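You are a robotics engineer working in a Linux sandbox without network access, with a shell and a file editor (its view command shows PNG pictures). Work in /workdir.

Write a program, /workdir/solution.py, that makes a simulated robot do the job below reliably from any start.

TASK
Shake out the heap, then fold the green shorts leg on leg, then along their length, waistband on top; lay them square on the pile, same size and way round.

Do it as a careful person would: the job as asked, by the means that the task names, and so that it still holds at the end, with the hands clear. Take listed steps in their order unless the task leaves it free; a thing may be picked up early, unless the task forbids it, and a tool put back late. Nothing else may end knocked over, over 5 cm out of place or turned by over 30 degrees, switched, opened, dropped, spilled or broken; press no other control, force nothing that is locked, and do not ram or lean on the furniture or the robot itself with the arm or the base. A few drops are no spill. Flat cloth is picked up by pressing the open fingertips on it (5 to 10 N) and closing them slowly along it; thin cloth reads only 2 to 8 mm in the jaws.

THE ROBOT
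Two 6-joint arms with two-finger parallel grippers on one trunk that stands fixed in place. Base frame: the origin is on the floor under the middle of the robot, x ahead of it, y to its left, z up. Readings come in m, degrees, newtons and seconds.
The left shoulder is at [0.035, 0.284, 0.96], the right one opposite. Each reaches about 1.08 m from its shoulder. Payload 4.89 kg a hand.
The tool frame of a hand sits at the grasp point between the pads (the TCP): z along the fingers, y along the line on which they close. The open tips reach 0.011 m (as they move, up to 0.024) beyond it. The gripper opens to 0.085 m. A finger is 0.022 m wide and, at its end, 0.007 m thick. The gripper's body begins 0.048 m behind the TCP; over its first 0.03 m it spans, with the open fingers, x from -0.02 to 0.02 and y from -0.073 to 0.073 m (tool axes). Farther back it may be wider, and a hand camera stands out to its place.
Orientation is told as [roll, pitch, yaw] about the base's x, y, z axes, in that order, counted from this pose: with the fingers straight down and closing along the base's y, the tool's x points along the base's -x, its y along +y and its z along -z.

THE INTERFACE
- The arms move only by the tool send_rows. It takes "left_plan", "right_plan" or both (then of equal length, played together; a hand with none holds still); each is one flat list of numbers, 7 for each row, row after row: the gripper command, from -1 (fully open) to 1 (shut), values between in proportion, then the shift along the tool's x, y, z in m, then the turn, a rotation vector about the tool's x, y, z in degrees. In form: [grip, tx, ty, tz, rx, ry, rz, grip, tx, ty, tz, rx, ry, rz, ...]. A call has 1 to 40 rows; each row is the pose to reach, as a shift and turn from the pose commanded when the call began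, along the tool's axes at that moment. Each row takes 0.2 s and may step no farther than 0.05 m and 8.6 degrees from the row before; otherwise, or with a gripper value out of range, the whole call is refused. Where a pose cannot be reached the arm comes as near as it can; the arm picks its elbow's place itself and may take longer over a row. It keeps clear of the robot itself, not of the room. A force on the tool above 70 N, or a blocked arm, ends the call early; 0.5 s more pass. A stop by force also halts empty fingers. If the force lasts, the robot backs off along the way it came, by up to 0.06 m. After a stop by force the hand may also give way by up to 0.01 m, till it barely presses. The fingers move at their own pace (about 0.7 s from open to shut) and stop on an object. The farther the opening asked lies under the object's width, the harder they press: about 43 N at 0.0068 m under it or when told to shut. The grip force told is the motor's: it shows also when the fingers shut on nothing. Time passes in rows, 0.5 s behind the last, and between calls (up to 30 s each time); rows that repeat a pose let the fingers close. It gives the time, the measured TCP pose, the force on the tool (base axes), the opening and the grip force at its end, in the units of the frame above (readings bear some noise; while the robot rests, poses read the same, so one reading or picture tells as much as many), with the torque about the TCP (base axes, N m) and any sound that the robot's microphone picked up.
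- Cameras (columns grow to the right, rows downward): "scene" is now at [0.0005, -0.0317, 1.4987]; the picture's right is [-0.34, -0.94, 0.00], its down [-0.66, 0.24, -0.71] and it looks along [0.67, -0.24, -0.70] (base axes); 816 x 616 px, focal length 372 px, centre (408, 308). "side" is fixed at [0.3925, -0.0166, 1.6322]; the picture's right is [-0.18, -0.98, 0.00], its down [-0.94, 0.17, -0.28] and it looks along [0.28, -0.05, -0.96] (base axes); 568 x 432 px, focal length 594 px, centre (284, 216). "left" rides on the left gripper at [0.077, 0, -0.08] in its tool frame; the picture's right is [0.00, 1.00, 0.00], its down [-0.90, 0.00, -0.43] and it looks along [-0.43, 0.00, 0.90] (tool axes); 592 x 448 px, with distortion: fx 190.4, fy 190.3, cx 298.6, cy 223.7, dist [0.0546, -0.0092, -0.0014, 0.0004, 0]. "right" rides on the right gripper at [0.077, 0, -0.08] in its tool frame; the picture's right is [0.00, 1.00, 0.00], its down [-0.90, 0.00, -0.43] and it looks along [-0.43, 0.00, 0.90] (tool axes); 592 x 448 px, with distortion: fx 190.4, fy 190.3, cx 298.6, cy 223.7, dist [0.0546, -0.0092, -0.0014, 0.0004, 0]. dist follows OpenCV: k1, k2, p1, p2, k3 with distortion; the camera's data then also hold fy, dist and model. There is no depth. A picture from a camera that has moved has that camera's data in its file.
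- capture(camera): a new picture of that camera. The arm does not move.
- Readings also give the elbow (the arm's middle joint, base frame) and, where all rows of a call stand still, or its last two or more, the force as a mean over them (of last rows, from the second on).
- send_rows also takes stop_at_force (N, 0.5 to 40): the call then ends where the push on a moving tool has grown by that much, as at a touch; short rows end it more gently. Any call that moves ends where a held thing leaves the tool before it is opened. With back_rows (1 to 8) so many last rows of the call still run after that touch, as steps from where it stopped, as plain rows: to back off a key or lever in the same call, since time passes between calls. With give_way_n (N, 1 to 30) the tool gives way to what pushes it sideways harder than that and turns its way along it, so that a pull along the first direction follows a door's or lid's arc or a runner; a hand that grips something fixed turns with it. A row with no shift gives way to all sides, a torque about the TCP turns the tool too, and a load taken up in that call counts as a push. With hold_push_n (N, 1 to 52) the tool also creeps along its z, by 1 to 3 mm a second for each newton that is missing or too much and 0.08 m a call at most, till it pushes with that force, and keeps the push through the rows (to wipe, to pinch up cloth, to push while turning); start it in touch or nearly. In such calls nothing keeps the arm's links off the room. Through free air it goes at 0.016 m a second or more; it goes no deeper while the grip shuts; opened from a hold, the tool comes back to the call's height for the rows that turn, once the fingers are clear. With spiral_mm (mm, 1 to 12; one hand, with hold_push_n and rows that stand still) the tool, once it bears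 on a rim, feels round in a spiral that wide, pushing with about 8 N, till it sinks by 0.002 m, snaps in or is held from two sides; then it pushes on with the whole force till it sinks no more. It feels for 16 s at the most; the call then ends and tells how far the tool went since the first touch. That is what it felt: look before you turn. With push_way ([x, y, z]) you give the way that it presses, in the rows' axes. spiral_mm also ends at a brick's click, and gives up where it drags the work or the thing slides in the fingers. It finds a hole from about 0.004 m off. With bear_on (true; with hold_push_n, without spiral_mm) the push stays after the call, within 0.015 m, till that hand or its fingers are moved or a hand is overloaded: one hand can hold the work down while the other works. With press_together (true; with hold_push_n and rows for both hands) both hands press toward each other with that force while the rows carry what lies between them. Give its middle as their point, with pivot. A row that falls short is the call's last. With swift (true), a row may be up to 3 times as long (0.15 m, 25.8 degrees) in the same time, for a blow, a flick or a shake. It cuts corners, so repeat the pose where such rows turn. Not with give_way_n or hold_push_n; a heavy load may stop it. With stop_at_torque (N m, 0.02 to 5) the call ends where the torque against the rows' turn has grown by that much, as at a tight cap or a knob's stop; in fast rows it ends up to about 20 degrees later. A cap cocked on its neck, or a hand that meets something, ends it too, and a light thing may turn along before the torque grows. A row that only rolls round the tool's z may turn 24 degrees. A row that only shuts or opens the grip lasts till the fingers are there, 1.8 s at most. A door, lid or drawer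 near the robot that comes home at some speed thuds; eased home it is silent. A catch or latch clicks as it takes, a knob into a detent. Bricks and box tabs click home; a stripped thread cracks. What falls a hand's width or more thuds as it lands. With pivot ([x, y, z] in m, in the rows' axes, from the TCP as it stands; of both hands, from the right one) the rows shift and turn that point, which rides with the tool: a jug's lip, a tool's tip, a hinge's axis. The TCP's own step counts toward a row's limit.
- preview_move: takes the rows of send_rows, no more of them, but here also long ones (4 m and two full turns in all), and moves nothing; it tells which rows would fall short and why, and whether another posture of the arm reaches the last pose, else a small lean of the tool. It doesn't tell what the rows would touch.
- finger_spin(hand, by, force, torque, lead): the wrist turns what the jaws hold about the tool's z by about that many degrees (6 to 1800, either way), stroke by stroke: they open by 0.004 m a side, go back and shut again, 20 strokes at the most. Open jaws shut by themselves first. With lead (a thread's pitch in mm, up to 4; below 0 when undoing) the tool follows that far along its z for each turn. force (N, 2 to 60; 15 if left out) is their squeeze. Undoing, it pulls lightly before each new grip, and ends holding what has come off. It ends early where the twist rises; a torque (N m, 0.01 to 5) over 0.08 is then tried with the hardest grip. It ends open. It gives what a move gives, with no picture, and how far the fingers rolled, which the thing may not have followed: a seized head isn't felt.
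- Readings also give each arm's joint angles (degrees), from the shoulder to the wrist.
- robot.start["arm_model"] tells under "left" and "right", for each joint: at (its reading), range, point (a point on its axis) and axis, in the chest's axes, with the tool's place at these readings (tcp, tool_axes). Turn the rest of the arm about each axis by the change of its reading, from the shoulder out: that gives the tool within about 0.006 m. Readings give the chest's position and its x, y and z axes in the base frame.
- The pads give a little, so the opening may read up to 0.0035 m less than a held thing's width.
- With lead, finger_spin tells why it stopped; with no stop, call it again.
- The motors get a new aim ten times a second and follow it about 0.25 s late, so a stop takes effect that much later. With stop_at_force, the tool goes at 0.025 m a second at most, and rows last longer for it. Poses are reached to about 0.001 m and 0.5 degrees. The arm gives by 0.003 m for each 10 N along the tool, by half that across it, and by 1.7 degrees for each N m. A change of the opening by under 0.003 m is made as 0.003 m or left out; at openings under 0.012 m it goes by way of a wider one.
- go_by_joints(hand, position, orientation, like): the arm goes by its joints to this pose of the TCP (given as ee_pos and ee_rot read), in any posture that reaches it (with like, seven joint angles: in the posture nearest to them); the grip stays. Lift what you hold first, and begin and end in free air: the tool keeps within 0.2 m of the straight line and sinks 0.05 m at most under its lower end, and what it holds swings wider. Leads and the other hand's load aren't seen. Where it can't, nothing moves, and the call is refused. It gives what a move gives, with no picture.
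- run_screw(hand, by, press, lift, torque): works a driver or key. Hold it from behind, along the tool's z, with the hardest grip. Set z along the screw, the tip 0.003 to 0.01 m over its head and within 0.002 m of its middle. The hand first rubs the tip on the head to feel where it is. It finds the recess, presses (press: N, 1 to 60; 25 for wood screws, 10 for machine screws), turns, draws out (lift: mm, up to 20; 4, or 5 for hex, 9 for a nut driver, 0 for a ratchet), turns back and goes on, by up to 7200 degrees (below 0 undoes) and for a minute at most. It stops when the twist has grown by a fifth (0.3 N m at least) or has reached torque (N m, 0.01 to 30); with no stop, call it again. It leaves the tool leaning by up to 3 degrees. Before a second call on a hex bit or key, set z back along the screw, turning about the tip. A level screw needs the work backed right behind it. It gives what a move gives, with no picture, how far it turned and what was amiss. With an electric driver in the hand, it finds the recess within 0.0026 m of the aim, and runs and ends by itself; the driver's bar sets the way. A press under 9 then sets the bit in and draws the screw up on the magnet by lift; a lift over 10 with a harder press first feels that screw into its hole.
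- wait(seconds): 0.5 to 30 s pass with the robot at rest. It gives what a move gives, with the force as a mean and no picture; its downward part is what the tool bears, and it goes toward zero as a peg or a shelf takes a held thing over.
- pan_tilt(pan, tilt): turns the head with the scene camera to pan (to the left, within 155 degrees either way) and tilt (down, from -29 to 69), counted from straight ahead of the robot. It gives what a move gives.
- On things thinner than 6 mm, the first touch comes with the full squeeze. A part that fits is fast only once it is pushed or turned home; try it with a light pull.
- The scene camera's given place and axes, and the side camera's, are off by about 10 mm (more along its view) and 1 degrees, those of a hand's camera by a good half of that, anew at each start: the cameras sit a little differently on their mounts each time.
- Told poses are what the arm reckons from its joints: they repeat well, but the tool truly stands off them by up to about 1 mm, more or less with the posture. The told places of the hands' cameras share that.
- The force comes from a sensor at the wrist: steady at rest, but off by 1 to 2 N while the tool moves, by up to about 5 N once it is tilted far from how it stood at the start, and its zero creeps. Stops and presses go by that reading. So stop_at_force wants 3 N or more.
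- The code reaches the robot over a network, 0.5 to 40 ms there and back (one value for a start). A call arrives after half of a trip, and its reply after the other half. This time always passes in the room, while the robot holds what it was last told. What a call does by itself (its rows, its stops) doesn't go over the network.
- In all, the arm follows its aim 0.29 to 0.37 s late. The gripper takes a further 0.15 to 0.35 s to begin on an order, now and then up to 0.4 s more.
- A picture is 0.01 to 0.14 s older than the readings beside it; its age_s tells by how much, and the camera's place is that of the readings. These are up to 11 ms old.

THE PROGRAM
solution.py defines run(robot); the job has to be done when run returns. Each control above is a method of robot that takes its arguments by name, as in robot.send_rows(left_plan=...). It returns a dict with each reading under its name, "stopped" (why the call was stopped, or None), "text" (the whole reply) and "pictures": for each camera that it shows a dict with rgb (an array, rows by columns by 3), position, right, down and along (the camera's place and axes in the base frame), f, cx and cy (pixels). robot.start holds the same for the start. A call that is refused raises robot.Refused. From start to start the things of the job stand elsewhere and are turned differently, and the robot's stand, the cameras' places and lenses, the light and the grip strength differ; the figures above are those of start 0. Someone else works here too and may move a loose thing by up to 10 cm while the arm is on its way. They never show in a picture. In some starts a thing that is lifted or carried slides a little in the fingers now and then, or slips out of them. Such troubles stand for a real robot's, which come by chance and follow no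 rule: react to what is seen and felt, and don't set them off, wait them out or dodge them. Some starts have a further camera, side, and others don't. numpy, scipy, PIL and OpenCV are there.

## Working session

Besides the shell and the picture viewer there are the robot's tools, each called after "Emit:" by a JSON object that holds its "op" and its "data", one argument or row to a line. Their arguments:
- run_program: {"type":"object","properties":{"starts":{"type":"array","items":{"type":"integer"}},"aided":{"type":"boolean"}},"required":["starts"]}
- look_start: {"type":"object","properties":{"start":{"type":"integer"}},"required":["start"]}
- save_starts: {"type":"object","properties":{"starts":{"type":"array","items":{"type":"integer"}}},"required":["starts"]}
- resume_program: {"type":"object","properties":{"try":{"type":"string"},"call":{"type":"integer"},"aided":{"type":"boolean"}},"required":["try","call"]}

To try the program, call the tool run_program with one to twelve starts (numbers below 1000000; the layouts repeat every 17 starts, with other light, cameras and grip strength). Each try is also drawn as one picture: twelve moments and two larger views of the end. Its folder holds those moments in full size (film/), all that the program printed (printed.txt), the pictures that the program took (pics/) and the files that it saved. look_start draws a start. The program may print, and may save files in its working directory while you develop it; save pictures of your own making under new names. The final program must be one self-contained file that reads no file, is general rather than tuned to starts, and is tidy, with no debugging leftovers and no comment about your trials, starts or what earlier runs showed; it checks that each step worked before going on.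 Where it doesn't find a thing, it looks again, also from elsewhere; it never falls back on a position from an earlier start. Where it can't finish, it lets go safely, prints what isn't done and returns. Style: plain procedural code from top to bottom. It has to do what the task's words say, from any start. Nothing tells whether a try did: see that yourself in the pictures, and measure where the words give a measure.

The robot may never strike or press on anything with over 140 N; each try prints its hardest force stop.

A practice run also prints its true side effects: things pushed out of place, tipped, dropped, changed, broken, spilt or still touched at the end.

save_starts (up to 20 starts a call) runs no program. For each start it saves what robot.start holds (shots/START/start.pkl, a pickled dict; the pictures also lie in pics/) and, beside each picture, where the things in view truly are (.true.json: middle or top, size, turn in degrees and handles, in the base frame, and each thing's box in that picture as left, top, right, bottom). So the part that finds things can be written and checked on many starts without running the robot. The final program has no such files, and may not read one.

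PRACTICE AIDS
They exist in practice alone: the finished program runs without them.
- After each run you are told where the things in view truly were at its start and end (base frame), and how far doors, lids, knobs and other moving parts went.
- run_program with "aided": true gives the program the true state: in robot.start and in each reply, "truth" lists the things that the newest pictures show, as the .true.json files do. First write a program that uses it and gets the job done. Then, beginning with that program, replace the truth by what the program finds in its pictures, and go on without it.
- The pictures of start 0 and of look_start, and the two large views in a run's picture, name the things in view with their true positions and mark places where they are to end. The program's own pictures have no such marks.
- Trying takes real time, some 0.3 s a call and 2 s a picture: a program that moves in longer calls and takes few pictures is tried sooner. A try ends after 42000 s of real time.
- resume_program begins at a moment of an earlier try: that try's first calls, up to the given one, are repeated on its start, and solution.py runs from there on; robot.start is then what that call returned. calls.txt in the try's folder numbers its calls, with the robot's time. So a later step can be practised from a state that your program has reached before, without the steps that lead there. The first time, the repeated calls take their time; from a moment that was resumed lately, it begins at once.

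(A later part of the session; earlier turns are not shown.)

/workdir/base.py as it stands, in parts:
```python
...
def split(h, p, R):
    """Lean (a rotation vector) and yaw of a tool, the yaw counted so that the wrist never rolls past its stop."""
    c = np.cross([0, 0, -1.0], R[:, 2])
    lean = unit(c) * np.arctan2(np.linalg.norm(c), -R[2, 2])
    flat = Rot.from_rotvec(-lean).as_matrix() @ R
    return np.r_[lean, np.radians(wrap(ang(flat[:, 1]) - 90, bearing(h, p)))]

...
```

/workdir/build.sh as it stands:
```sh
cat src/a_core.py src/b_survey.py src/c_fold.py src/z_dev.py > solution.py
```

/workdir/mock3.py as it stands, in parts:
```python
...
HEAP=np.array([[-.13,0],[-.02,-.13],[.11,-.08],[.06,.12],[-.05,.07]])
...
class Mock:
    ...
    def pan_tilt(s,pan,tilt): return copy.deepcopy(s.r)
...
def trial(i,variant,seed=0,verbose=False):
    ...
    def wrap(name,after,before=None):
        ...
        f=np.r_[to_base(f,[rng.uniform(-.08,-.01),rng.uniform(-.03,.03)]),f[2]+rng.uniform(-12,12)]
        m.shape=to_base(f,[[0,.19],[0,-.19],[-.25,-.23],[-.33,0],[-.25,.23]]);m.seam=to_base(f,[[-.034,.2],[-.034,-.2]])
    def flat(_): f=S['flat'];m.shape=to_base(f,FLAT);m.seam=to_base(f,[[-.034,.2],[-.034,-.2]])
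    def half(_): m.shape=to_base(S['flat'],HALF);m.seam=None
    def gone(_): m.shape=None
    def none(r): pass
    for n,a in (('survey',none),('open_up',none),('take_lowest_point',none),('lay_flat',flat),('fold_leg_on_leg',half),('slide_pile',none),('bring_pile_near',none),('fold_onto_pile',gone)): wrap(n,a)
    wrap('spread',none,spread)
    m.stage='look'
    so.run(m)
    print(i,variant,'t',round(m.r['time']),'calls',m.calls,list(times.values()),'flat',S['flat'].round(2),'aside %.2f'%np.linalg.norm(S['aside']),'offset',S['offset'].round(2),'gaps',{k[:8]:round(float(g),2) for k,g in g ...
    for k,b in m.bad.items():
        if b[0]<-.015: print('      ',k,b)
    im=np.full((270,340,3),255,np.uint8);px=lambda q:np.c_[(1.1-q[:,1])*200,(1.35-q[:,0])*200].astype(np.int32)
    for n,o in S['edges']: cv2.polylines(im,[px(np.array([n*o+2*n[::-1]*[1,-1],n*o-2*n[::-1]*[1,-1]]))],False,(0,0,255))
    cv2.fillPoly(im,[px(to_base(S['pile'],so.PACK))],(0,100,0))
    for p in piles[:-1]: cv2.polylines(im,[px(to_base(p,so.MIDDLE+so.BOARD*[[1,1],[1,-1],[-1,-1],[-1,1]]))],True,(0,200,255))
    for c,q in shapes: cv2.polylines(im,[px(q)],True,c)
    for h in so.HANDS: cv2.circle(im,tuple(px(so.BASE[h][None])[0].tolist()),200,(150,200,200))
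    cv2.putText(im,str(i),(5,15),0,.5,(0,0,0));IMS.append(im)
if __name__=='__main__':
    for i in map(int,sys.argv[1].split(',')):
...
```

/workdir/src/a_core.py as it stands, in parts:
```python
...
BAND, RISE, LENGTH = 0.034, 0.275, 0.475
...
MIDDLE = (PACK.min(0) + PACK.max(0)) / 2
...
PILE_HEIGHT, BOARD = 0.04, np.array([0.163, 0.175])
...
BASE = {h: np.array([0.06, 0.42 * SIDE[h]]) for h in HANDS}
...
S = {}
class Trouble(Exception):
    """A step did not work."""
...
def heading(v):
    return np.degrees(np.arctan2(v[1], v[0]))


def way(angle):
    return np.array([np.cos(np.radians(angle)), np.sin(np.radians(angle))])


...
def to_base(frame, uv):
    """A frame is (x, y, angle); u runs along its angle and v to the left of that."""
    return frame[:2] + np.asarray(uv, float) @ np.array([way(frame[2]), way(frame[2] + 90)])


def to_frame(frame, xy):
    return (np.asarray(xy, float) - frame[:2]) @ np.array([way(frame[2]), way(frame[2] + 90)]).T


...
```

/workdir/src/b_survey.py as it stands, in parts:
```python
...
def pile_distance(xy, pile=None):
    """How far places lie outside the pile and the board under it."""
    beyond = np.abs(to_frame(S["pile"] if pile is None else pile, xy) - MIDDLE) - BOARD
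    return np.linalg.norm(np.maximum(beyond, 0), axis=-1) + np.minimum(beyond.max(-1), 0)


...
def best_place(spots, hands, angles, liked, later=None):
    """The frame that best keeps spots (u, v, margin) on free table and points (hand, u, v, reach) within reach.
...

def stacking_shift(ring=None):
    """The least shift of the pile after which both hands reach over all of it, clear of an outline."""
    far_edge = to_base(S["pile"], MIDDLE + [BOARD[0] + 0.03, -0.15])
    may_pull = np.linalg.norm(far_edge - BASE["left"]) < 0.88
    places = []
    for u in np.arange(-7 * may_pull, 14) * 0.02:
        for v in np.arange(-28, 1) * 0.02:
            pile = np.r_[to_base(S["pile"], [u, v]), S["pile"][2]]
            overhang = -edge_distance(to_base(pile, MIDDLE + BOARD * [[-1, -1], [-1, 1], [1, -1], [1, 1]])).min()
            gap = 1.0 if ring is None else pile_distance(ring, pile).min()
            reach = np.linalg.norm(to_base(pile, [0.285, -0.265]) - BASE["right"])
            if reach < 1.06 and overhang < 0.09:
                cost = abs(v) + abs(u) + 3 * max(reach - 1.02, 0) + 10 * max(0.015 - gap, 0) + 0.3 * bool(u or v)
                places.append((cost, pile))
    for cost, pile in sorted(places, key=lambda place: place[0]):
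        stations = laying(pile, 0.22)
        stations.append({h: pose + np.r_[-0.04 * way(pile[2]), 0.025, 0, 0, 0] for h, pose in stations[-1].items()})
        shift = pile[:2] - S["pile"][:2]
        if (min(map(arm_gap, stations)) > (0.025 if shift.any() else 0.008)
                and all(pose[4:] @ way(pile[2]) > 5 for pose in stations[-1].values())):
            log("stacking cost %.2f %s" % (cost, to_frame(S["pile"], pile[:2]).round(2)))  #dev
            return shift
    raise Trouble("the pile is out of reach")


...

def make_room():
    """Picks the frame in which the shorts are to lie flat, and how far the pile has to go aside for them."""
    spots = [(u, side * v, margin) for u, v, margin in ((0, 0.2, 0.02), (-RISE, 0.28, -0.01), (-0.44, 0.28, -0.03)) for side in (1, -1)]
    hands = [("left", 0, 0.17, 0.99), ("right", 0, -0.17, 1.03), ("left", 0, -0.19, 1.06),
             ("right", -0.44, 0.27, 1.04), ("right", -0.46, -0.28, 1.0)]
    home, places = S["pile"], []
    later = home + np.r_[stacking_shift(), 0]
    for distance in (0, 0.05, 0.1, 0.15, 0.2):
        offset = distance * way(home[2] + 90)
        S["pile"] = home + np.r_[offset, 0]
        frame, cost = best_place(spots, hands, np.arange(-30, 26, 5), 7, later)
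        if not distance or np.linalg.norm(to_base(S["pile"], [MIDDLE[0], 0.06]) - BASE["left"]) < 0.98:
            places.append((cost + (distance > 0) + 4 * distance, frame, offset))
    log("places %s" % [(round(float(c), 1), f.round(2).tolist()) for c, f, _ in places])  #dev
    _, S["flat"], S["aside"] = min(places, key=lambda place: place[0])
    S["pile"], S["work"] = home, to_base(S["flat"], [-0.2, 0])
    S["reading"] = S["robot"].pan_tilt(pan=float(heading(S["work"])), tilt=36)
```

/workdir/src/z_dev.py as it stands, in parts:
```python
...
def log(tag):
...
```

View /workdir/tmp/a.png

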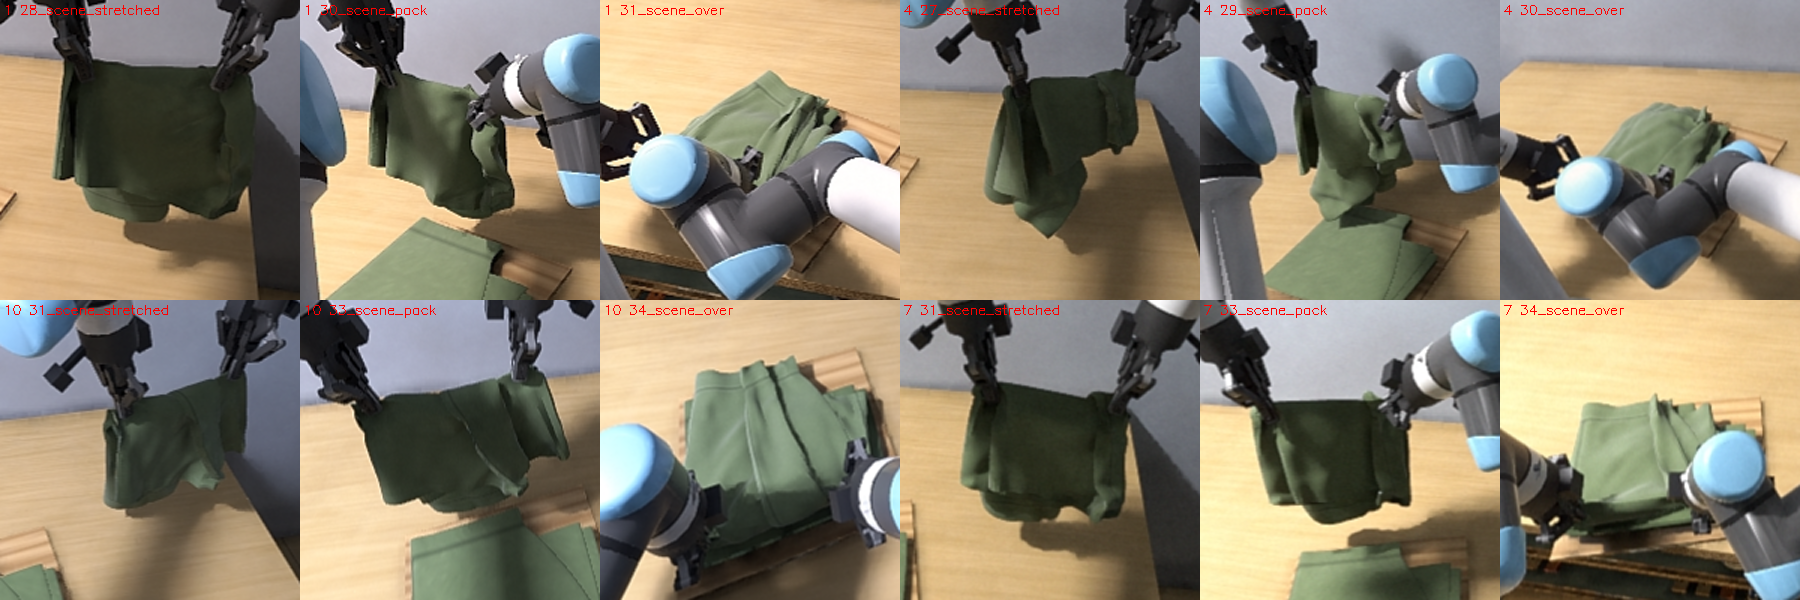

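```bash
cd /workdir; cat > ed.py <<'EOF'
A,B,C,Z='src/a_core.py','src/b_survey.py','src/c_fold.py','src/z_dev.py'
def sub(path, old, new, count=1):
    s=open(path).read()
    assert s.count(old)>=1,(path,old)
    open(path,'w').write(s.replace(old,new,count))
def cut(path, a, b, new):
    s=open(path).read();i=s.index(a);k=s.index(b,i) if b else len(s)
    open(path,'w').write(s[:i]+new+s[k:])
EOF
python - <<'EOF'
from ed import *
sub(B,'''    far_edge = to_base(S["pile"], MIDDLE + [BOARD[0] + 0.03, -0.15])
    may_pull = np.linalg.norm(far_edge - BASE["left"]) < 0.88
''','')
sub(B,'np.arange(-7 * may_pull, 14)','np.arange(-7, 14)')
sub(B,'''            if reach < 1.06 and overhang < 0.09:
                cost = abs(v) + abs(u) + 3 * max(reach - 1.02, 0) + 10 * max(0.015 - gap, 0) + 0.3 * bool(u or v)
                places.append((cost, pile))''','''            pull = np.linalg.norm(to_base(pile, MIDDLE + [BOARD[0] - u, 0]) - BASE["left"]) if u < 0 else 0.0
            if reach < 1.06 and overhang < 0.09:
                lacks = 3 * max(reach - 1.02, 0) + 10 * max(0.015 - gap, 0) + 5 * max(pull - 0.88, 0)
                places.append((abs(u) + abs(v) + 0.3 * bool(u or v) + lacks, pile))''')
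EOF
cat > mk.sh <<'EOF'
python mock3.py "$@" 2>&1 | cut -c1-200 | sed 's/stacking cost//' | awk '/^    /{printf "%s |", $0; next}{print; }' | sed 's/  */ /g; s/bring_pile_near//g'
EOF
sh build.sh; sh mk.sh 6,7,8,9,10,11,12,13,14,15,16 ur
```

```text
 look 0.65 [-0.14 -0.2 ] |  0.65 [-0.14 -0.2 ] |  0.36 [-0.06 0. ] |  0.00 [0. 0.] |6 ur t 227 calls 110 [15, 23, 29, 32, 96, 20, 13, 30, 17] flat [ 0.95 0.06 -5. ] aside 0.00 offset [-0. 0.] gaps {}
 look 0.46 [-0.12 -0.04] |  0.61 [-0.12 -0.18] |  0.11 [0. 0.] |7 ur t 212 calls 104 [15, 23, 29, 32, 96, 20, 13, 15, 18] flat [0.93 0.11 0. ] aside 0.15 offset [-0. 0.] gaps {'fold_leg': 0.04}
 look 0.42 [-0.12 0. ] |  0.57 [-0.1 -0.16] |  0.08 [0. 0.] |8 ur t 214 calls 104 [16, 23, 30, 32, 96, 20, 13, 15, 18] flat [0.95 0.09 0. ] aside 0.15 offset [-0. 0.] gaps {'fold_leg': 0.04}
 look 0.39 [-0.08 -0. ] |  0.58 [-0.12 -0.16] |  0.09 [0. 0.] |9 ur t 212 calls 104 [16, 24, 29, 31, 95, 20, 13, 15, 18] flat [0.94 0.1 0. ] aside 0.20 offset [-0. -0.] gaps {'fold_leg': 0.04}
 look 0.40 [ 0.1 -0. ] |  0.42 [ 0.12 -0. ] |  0.00 [0. 0.] |10 ur t 230 calls 110 [17, 41, 29, 31, 93, 20, 13, 12, 19] flat [ 0.77 0. 25. ] aside 0.15 offset [-0. -0.] gaps {'fold_ont': 0.04}
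 ('', 'left') (-0.02, [0.31, 0.36, 0.77, 9.66, -0.52, 15.12]) | look 0.48 [ 0.14 -0.04] |  0.48 [ 0.14 -0.04] |  0.00 [0. 0.] |11 ur t 205 calls 98 [16, 18, 30, 32, 95, 20, 13, 12, 18] flat [ 0.85 0.17 25. ] aside 0.00 offset [ 0. -0.] gaps {'fold_ont': 0.03}
 look 0.46 [-0. -0.16] |  0.46 [ 0. -0.16] |  0.00 [0. 0.] |12 ur t 202 calls 98 [16, 14, 29, 32, 95, 20, 13, 14, 18] flat [ 0.86 -0.1 -30. ] aside 0.00 offset [-0. 0.] gaps {}
 look 0.73 [ 0.16 -0.26] | lay_flat gaps [ 0.11 0.08 0.04 0.01 -0.01 0.04 0.09 0.13 0.17 0.2 0.23 0.22 0.22 0.22 0.22 0.22 0.22 0.22 0.22 0.22 0.22 0.22] {'left': array([ 0.24, 0.47, 1.22, -45. , -28.93, -27.62]), 'right': | lay_flat trouble the arms would meet |Not done: the arms would meet
13 ur t 138 calls 67 [16, 1, 30, 32, 95] flat [ 0.73 0.24 -5. ] aside 0.00 offset [0. 0.] gaps {}
 look 0.81 [-0.14 -0.12] |  0.99 [-0.14 -0.28] |  0.12 [0. 0.] |14 ur t 227 calls 111 [16, 33, 30, 33, 97, 21, 13, 16, 17] flat [0.99 0.14 0. ] aside 0.15 offset [-0. 0.] gaps {'fold_leg': 0.04}
 look 0.55 [-0.08 -0.16] |  0.66 [-0.08 -0.26] |  0.01 [0. 0.] |15 ur t 215 calls 104 [15, 25, 30, 32, 96, 20, 13, 16, 18] flat [ 0.89 0.21 10. ] aside 0.10 offset [-0.01 0. ] gaps {}
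 look 0.51 [-0. -0.2] |  0.60 [-0. -0.3] |  0.00 [0. 0.] |16 ur t 216 calls 104 [15, 24, 30, 32, 96, 21, 13, 16, 17] flat [0.99 0.12 0. ] aside 0.10 offset [ 0. -0.] gaps {'fold_leg': 0.04}
```

View /workdir/tmp/a.png

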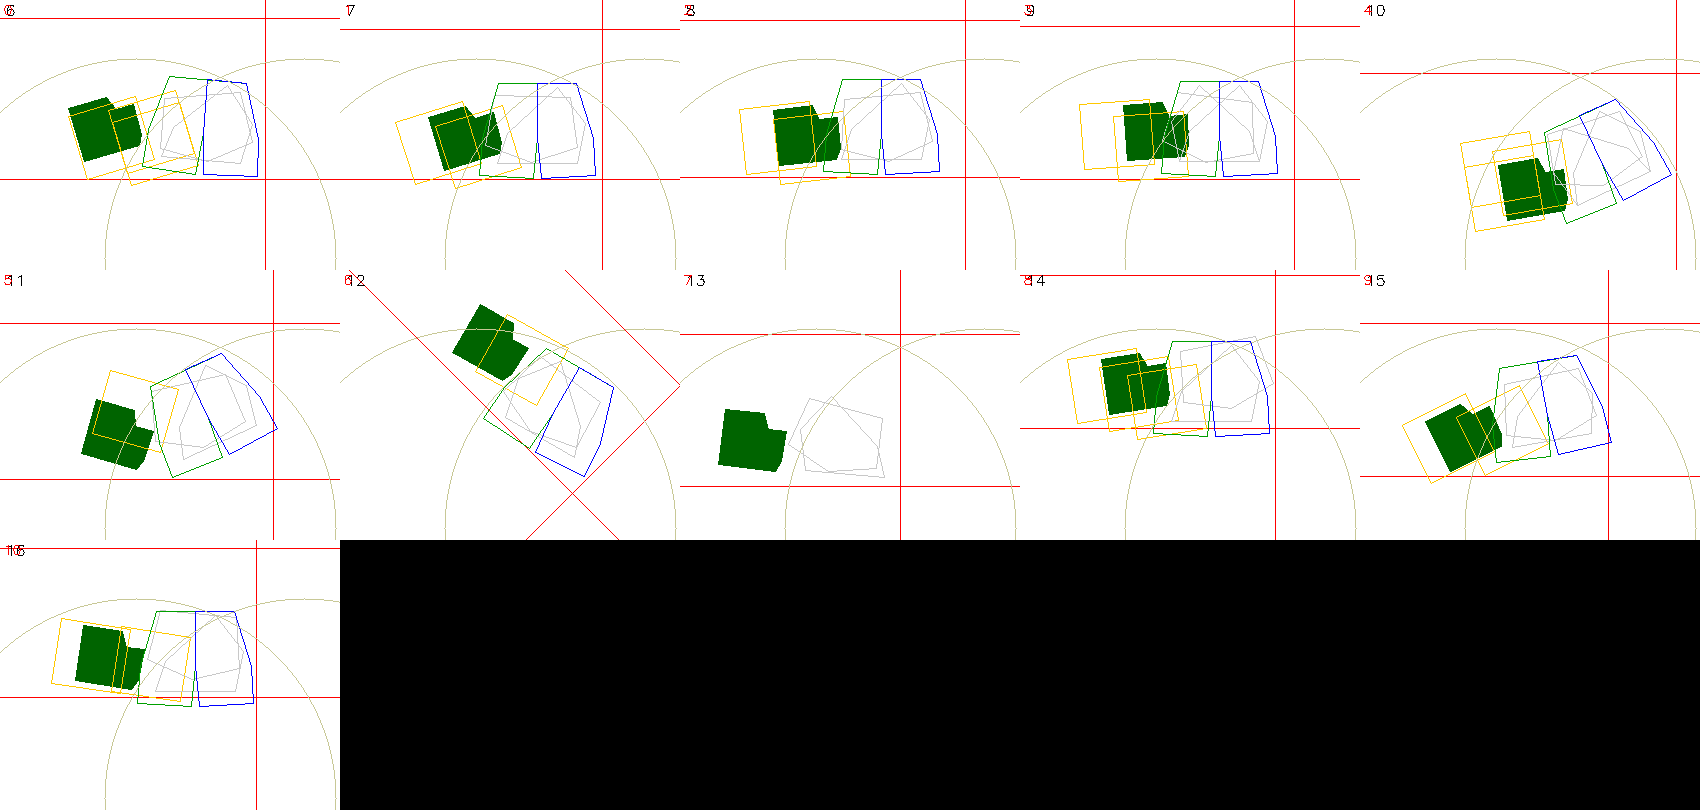

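```bash
cd /workdir; python - <<'EOF'
from ed import *
sub(B,'places.append((abs(u) + abs(v) + 0.3','places.append((1.5 * abs(u) + abs(v) + 0.3')
sub(B,'''("left", 0, -0.19, 1.06),
''','''("left", 0, -0.19, 1.06), ("left", -0.37, 0.17, 1.0),
''')
EOF
sh build.sh; sh mk.sh 4,6,8,10,11,12,13,14,15 ur
```

```text
 look 0.56 [ 0.16 -0.02] |  0.56 [ 0.16 -0.02] |  0.00 [0. 0.] |4 ur t 205 calls 98 [16, 18, 30, 32, 96, 20, 13, 13, 18] flat [ 0.83 0.12 20. ] aside 0.00 offset [-0. 0.] gaps {'fold_ont': 0.03}
 look 0.72 [-0.14 -0.2 ] |  0.72 [-0.14 -0.2 ] |  0.38 [-0.04 -0.02] |  0.01 [0. 0.] |6 ur t 227 calls 110 [15, 23, 29, 32, 96, 20, 13, 30, 17] flat [ 0.95 0.06 -5. ] aside 0.00 offset [ 0. -0.] gaps {}
 look 0.45 [-0.02 -0.12] |  0.55 [-0.02 -0.22] |  0.02 [0. 0.] |8 ur t 215 calls 104 [16, 24, 30, 32, 96, 20, 13, 15, 17] flat [0.94 0.06 0. ] aside 0.10 offset [0. 0.] gaps {'fold_leg': 0.05}
 look 0.42 [ 0. -0.12] |  0.48 [0.12 0. ] |  0.00 [0. 0.] |10 ur t 229 calls 110 [17, 40, 29, 31, 93, 20, 13, 12, 19] flat [ 0.77 -0.03 25. ] aside 0.10 offset [-0. 0.] gaps {}
 ('', 'left') (-0.021, [0.32, 0.31, 0.77, 9.7, 0.0, 0.0]) | look 0.55 [ 0.14 -0.04] |  0.55 [ 0.14 -0.04] |  0.00 [0. 0.] |11 ur t 205 calls 98 [16, 18, 30, 32, 95, 20, 13, 12, 18] flat [ 0.85 0.17 25. ] aside 0.00 offset [ 0. -0.] gaps {'fold_ont': 0.03}
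 look 0.46 [-0. -0.16] |  0.46 [ 0. -0.16] |  0.00 [0. 0.] |12 ur t 202 calls 98 [16, 14, 29, 32, 95, 20, 13, 14, 18] flat [ 0.86 -0.1 -30. ] aside 0.00 offset [-0. 0.] gaps {}
 look 0.81 [ 0.16 -0.26] |  0.81 [ 0.16 -0.26] |  0.39 [0.04 0. ] |  0.01 [0. 0.] |13 ur t 226 calls 110 [16, 29, 30, 32, 95, 20, 13, 24, 17] flat [ 0.82 0.23 -5. ] aside 0.00 offset [-0. 0.] gaps {'fold_leg': 0.02, 'fold_ont': 0.03}
 look 0.83 [-0. -0.42] |  1.99 [-0.14 -0.32] |  1.00 [0. 0.] | look trouble the legs do not lie on each other |Not done: the legs do not lie on each other
14 ur t 215 calls 104 [16, 39, 30, 34, 98, 21, 14, 18] flat [0.94 0.3 5. ] aside 0.20 offset [ 0. -0.] gaps {'fold_leg': 0.03}
 ('fold_leg_on_leg', 'right') (-0.067, [0.59, 0.52, 0.77, 95.0, -3.53, 40.35]) | look 0.59 [-0.08 -0.16] |  0.73 [-0.08 -0.3 ] |  0.01 [0. 0.] |15 ur t 217 calls 104 [15, 25, 30, 32, 97, 20, 13, 16, 17] flat [0.91 0.19 5. ] aside 0.15 offset [-0.02 -0.01] gaps {'fold_leg': 0.04}
```

View /workdir/tmp/a.png

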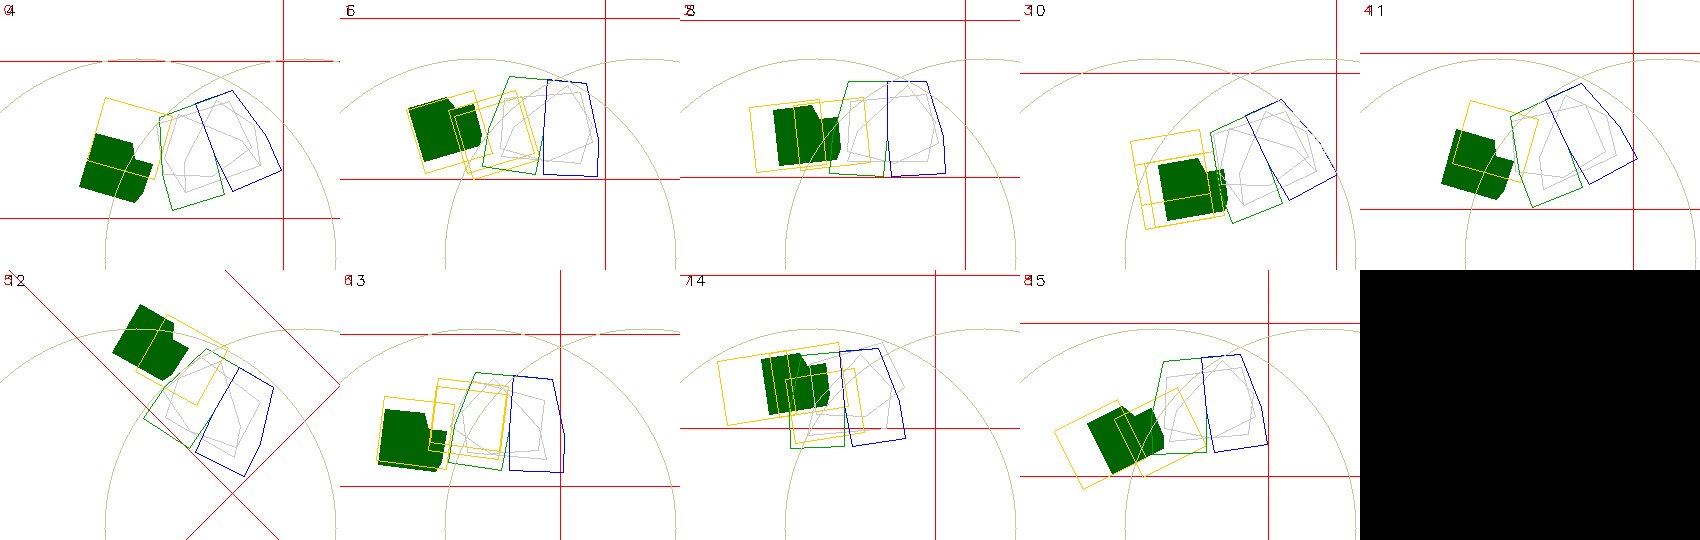

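```bash
cd /workdir; python - <<'EOF'
from ed import *
cut(B,'def make_room',None,'''def flat_place(later=None):
    """The frame in which the shorts are to lie flat, and how far the pile has to go aside for them."""
    spots = [(u, side * v, margin) for u, v, margin in ((0, 0.2, 0.02), (-RISE, 0.28, -0.01), (-0.44, 0.28, -0.03)) for side in (1, -1)]
    hands = [("left", 0, 0.17, 0.99), ("right", 0, -0.17, 1.03), ("left", 0, -0.19, 1.06), ("left", -0.37, 0.17, 1.0),
             ("right", -0.44, 0.27, 1.04), ("right", -0.46, -0.28, 1.0)]
    home, places = S["pile"], []
    for distance in (0, 0.05, 0.1, 0.15, 0.2):
        offset = distance * way(home[2] + 90)
        S["pile"] = home + np.r_[offset, 0]
        frame, cost = best_place(spots, hands, np.arange(-30, 26, 5), 7, later)
        if not distance or np.linalg.norm(to_base(S["pile"], [MIDDLE[0], 0.06]) - BASE["left"]) < 0.98:
            places.append((cost + (distance > 0) + 4 * distance, frame, offset))
    S["pile"] = home
    log("places %s" % [(round(float(c), 1), f.round(2).tolist()) for c, f, _ in places])  #dev
    return min(places, key=lambda place: place[0])[1:]


def make_room():
    """Plans the work place so that the pile can later come within reach beside the once folded shorts."""
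    fold = to_base(flat_place()[0], np.linspace([0, 0], [-LENGTH, 0], 10))
    S["flat"], S["aside"] = flat_place(S["pile"] + np.r_[stacking_shift(fold), 0])
    S["work"] = to_base(S["flat"], [-0.2, 0])
    S["reading"] = S["robot"].pan_tilt(pan=float(heading(S["work"])), tilt=36)
''')
sub(B,'def stacking_shift(ring=None):','def stacking_shift(ring):')
sub(B,'gap = 1.0 if ring is None else pile_distance(ring, pile).min()','gap = pile_distance(ring, pile).min()')
sub(B,'''                places.append((1.5 * abs(u) + abs(v) + 0.3 * bool(u or v) + lacks, pile))''','''                back = to_frame(S["pile"], pile[:2] + S["offset"])
                places.append((np.abs([[u, v], back]).mean(0) @ [1.5, 1] + 0.3 * bool(u or v) + lacks, pile))''')
EOF
sh build.sh; sh mk.sh 1,4,6,7,8,10,11,12,13,14,15,16 ur
```

```text
 look 0.40 [-0. -0.1] |  0.48 [-0. -0.26] |  0.05 [0. 0.] |1 ur t 212 calls 104 [15, 24, 29, 32, 95, 20, 13, 16, 17] flat [0.96 0.16 0. ] aside 0.15 offset [0. 0.] gaps {'fold_ont': 0.05}
 look 0.56 [ 0.16 -0.02] |  0.56 [ 0.16 -0.02] |  0.13 [0. 0.] |4 ur t 205 calls 98 [16, 18, 30, 32, 96, 20, 13, 13, 18] flat [ 0.83 0.12 20. ] aside 0.00 offset [-0. 0.] gaps {'fold_ont': 0.03}
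 look 0.72 [-0.14 -0.2 ] |  0.72 [-0.14 -0.2 ] |  0.55 [-0.04 -0.02] |  0.22 [0. 0.] |6 ur t 227 calls 110 [15, 23, 29, 32, 96, 20, 13, 30, 17] flat [ 0.95 0.06 -5. ] aside 0.00 offset [ 0. -0.] gaps {}
 look 0.52 [-0.12 -0.04] |  0.60 [-0.12 -0.18] |  0.19 [0. 0.] |7 ur t 212 calls 104 [15, 23, 29, 32, 96, 20, 13, 15, 18] flat [0.93 0.11 0. ] aside 0.15 offset [-0. 0.] gaps {'fold_leg': 0.04}
 look 0.45 [-0.02 -0.12] |  0.50 [-0.02 -0.22] |  0.09 [0. 0.] |8 ur t 215 calls 104 [16, 24, 30, 32, 96, 20, 13, 15, 17] flat [0.94 0.06 0. ] aside 0.10 offset [0. 0.] gaps {'fold_leg': 0.05}
 look 0.42 [ 0. -0.12] |  0.47 [-0. -0.22] |  0.06 [0. 0.] |10 ur t 213 calls 104 [17, 24, 29, 31, 93, 20, 13, 15, 17] flat [ 0.77 -0.03 25. ] aside 0.10 offset [0. 0.] gaps {}
 look 0.55 [ 0.14 -0.04] |  0.55 [ 0.14 -0.04] |  0.13 [0. 0.] |11 ur t 205 calls 98 [16, 18, 30, 32, 95, 20, 13, 12, 18] flat [ 0.85 0.17 25. ] aside 0.00 offset [ 0. -0.] gaps {'fold_ont': 0.03}
 look 0.48 [-0. -0.14] |  0.46 [ 0. -0.16] |  0.08 [0. 0.] |12 ur t 202 calls 98 [16, 14, 29, 32, 95, 20, 13, 14, 18] flat [ 0.86 -0.1 -30. ] aside 0.00 offset [-0. 0.] gaps {}
 look 1.13 [ 0.16 -0.26] |  0.81 [ 0.16 -0.26] |  0.61 [0.04 0. ] |  0.27 [0. 0.] |13 ur t 226 calls 110 [16, 29, 30, 32, 95, 20, 13, 24, 17] flat [ 0.82 0.23 -5. ] aside 0.00 offset [-0. 0.] gaps {'fold_leg': 0.02, 'fold_ont': 0.03}
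 look 0.88 [-0.14 -0.12] |  0.98 [-0.14 -0.28] |  0.28 [0. 0.] |14 ur t 227 calls 111 [16, 33, 30, 33, 97, 21, 13, 16, 17] flat [0.99 0.14 0. ] aside 0.15 offset [-0. 0.] gaps {'fold_leg': 0.04}
 look 0.60 [-0.08 -0.12] |  0.66 [-0.08 -0.3 ] |  0.15 [0. 0.] |15 ur t 216 calls 104 [15, 25, 30, 32, 97, 20, 13, 16, 17] flat [0.9 0.2 5. ] aside 0.15 offset [-0.02 -0.01] gaps {'fold_leg': 0.04}
 look 0.52 [-0.02 -0.18] |  0.57 [-0.02 -0.28] |  0.12 [0. 0.] |16 ur t 215 calls 104 [15, 24, 30, 32, 96, 21, 13, 15, 17] flat [0.99 0.14 0. ] aside 0.10 offset [-0. 0.] gaps {'fold_leg': 0.05}
```

View /workdir/tmp/a.png

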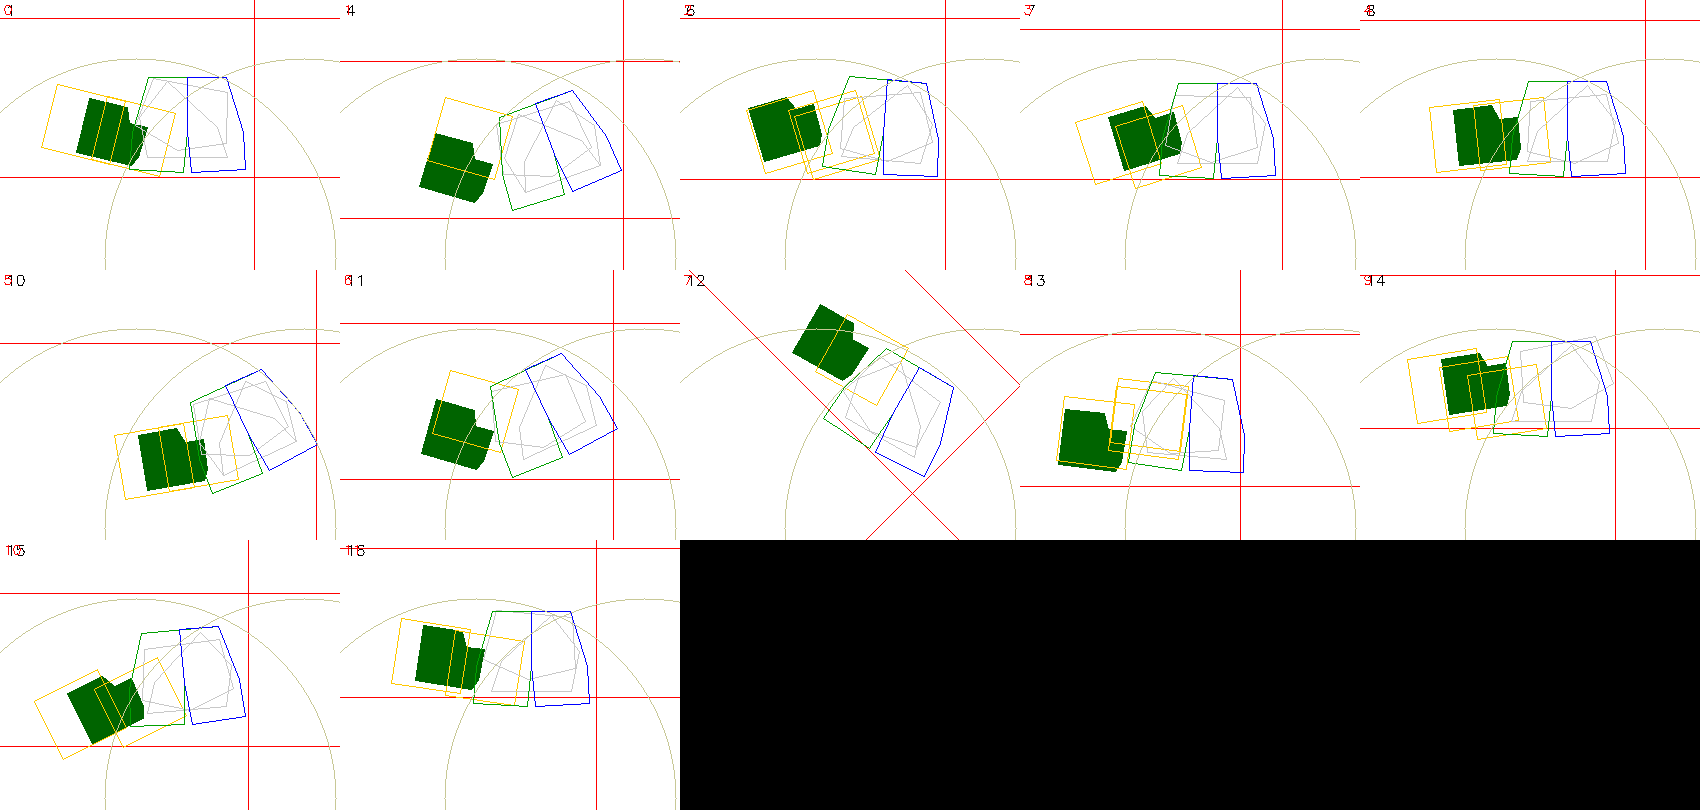

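```bash
cd /workdir; python - <<'EOF'
s=open('mock3.py').read()
s=s.replace("    m.stage='look'\n","""    m.stage='look'
    inj=os.environ.get('INJ')
    if inj:
        name,k=inj.split(':');fn0=getattr(so,name);cnt=[0]
        so.dev_begin=lambda:S.update(abort=1e9,variant=variant)
        def bad(*a,**kw):
            r=fn0(*a,**kw);cnt[0]+=1
            if cnt[0]==int(k): raise so.Trouble('injected')
            return r
        setattr(so,name,bad)
        def down(_): m.shape=S['shorts']+HEAP;m.seam=None;last['n']=0
        wrap('let_go',down)
""")
open('mock3.py','w').write(s)
EOF
for inj in check_stack:1 stretch:2 stretch:4 stretch:5; do echo "## $inj"; INJ=$inj sh mk.sh 3,13,14 ur | sed 's/look [0-9.]* \[[^]]*\] |//g; s/ [0-9.]* \[[^]]*\] |//g' | cut -c1-330; done
```

```text
## check_stack:1
    look trouble injected |  3 ur t 422 calls 204 [15, 39, 60, 64, 192, 41, 26, 31, 34, 14] flat [0.94 0.08 0. ] aside 0.20 offset [-0. 0.] gaps {'fold_leg': 0.05}
     look trouble injected |   13 ur t 455 calls 222 [16, 58, 60, 64, 191, 40, 26, 48, 34, 14] flat [ 0.82 0.23 -5. ] aside 0.00 offset [-0. -0.] gaps {'fold_leg': 0.02, 'fold_ont': 0.03}
    look trouble injected |  14 ur t 434 calls 211 [16, 48, 59, 64, 193, 41, 26, 32, 34, 14] flat [0.99 0.14 0. ] aside 0.15 offset [-0. -0.] gaps {'fold_leg': 0.04}
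## stretch:2
  spread trouble injected |  3 ur t 292 calls 140 [15, 28, 60, 42, 12, 96, 20, 13, 16, 17] flat [0.94 0.08 0. ] aside 0.20 offset [0. 0.] gaps {'fold_leg': 0.05}
  spread trouble injected |   13 ur t 304 calls 146 [16, 32, 60, 41, 11, 95, 20, 13, 24, 17] flat [ 0.82 0.23 -5. ] aside 0.00 offset [-0. 0.] gaps {'fold_leg': 0.02, 'fold_ont': 0.04}
  spread trouble injected |  14 ur t 304 calls 146 [16, 36, 59, 41, 12, 96, 20, 13, 16, 17] flat [0.99 0.14 0. ] aside 0.15 offset [0. 0.] gaps {'fold_leg': 0.04}
## stretch:4
  lay_flat trouble injected |  3 ur t 338 calls 163 [15, 28, 60, 64, 192, 11, 21, 13, 15, 17] flat [0.94 0.08 0. ] aside 0.20 offset [0. 0.] gaps {'fold_leg': 0.05}
  lay_flat trouble injected |   13 ur t 348 calls 169 [16, 32, 60, 64, 191, 12, 20, 13, 24, 17] flat [ 0.82 0.23 -5. ] aside 0.00 offset [-0. 0.] gaps {'fold_leg': 0.02, 'fold_ont': 0.04}
  lay_flat trouble injected |  14 ur t 349 calls 170 [16, 36, 59, 64, 193, 11, 20, 13, 16, 17] flat [0.99 0.14 0. ] aside 0.15 offset [0. 0.] gaps {'fold_leg': 0.04}
## stretch:5
    fold_onto_pile trouble injected |  3 ur t 404 calls 195 [15, 39, 60, 64, 192, 41, 26, 31, 12, 17] flat [0.94 0.08 0. ] aside 0.20 offset [-0. 0.] gaps {'fold_leg': 0.05}
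     fold_onto_pile trouble injected |   13 ur t 437 calls 213 [16, 58, 60, 64, 191, 40, 26, 48, 11, 17] flat [ 0.82 0.23 -5. ] aside 0.00 offset [-0. -0.] gaps {'fold_leg': 0.02, 'fold_ont': 0.04}
    fold_onto_pile trouble injected |  14 ur t 416 calls 202 [16, 48, 59, 64, 193, 41, 26, 32, 12, 17] flat [0.99 0.14 0. ] aside 0.15 offset [-0. -0.] gaps {'fold_leg': 0.04}
```

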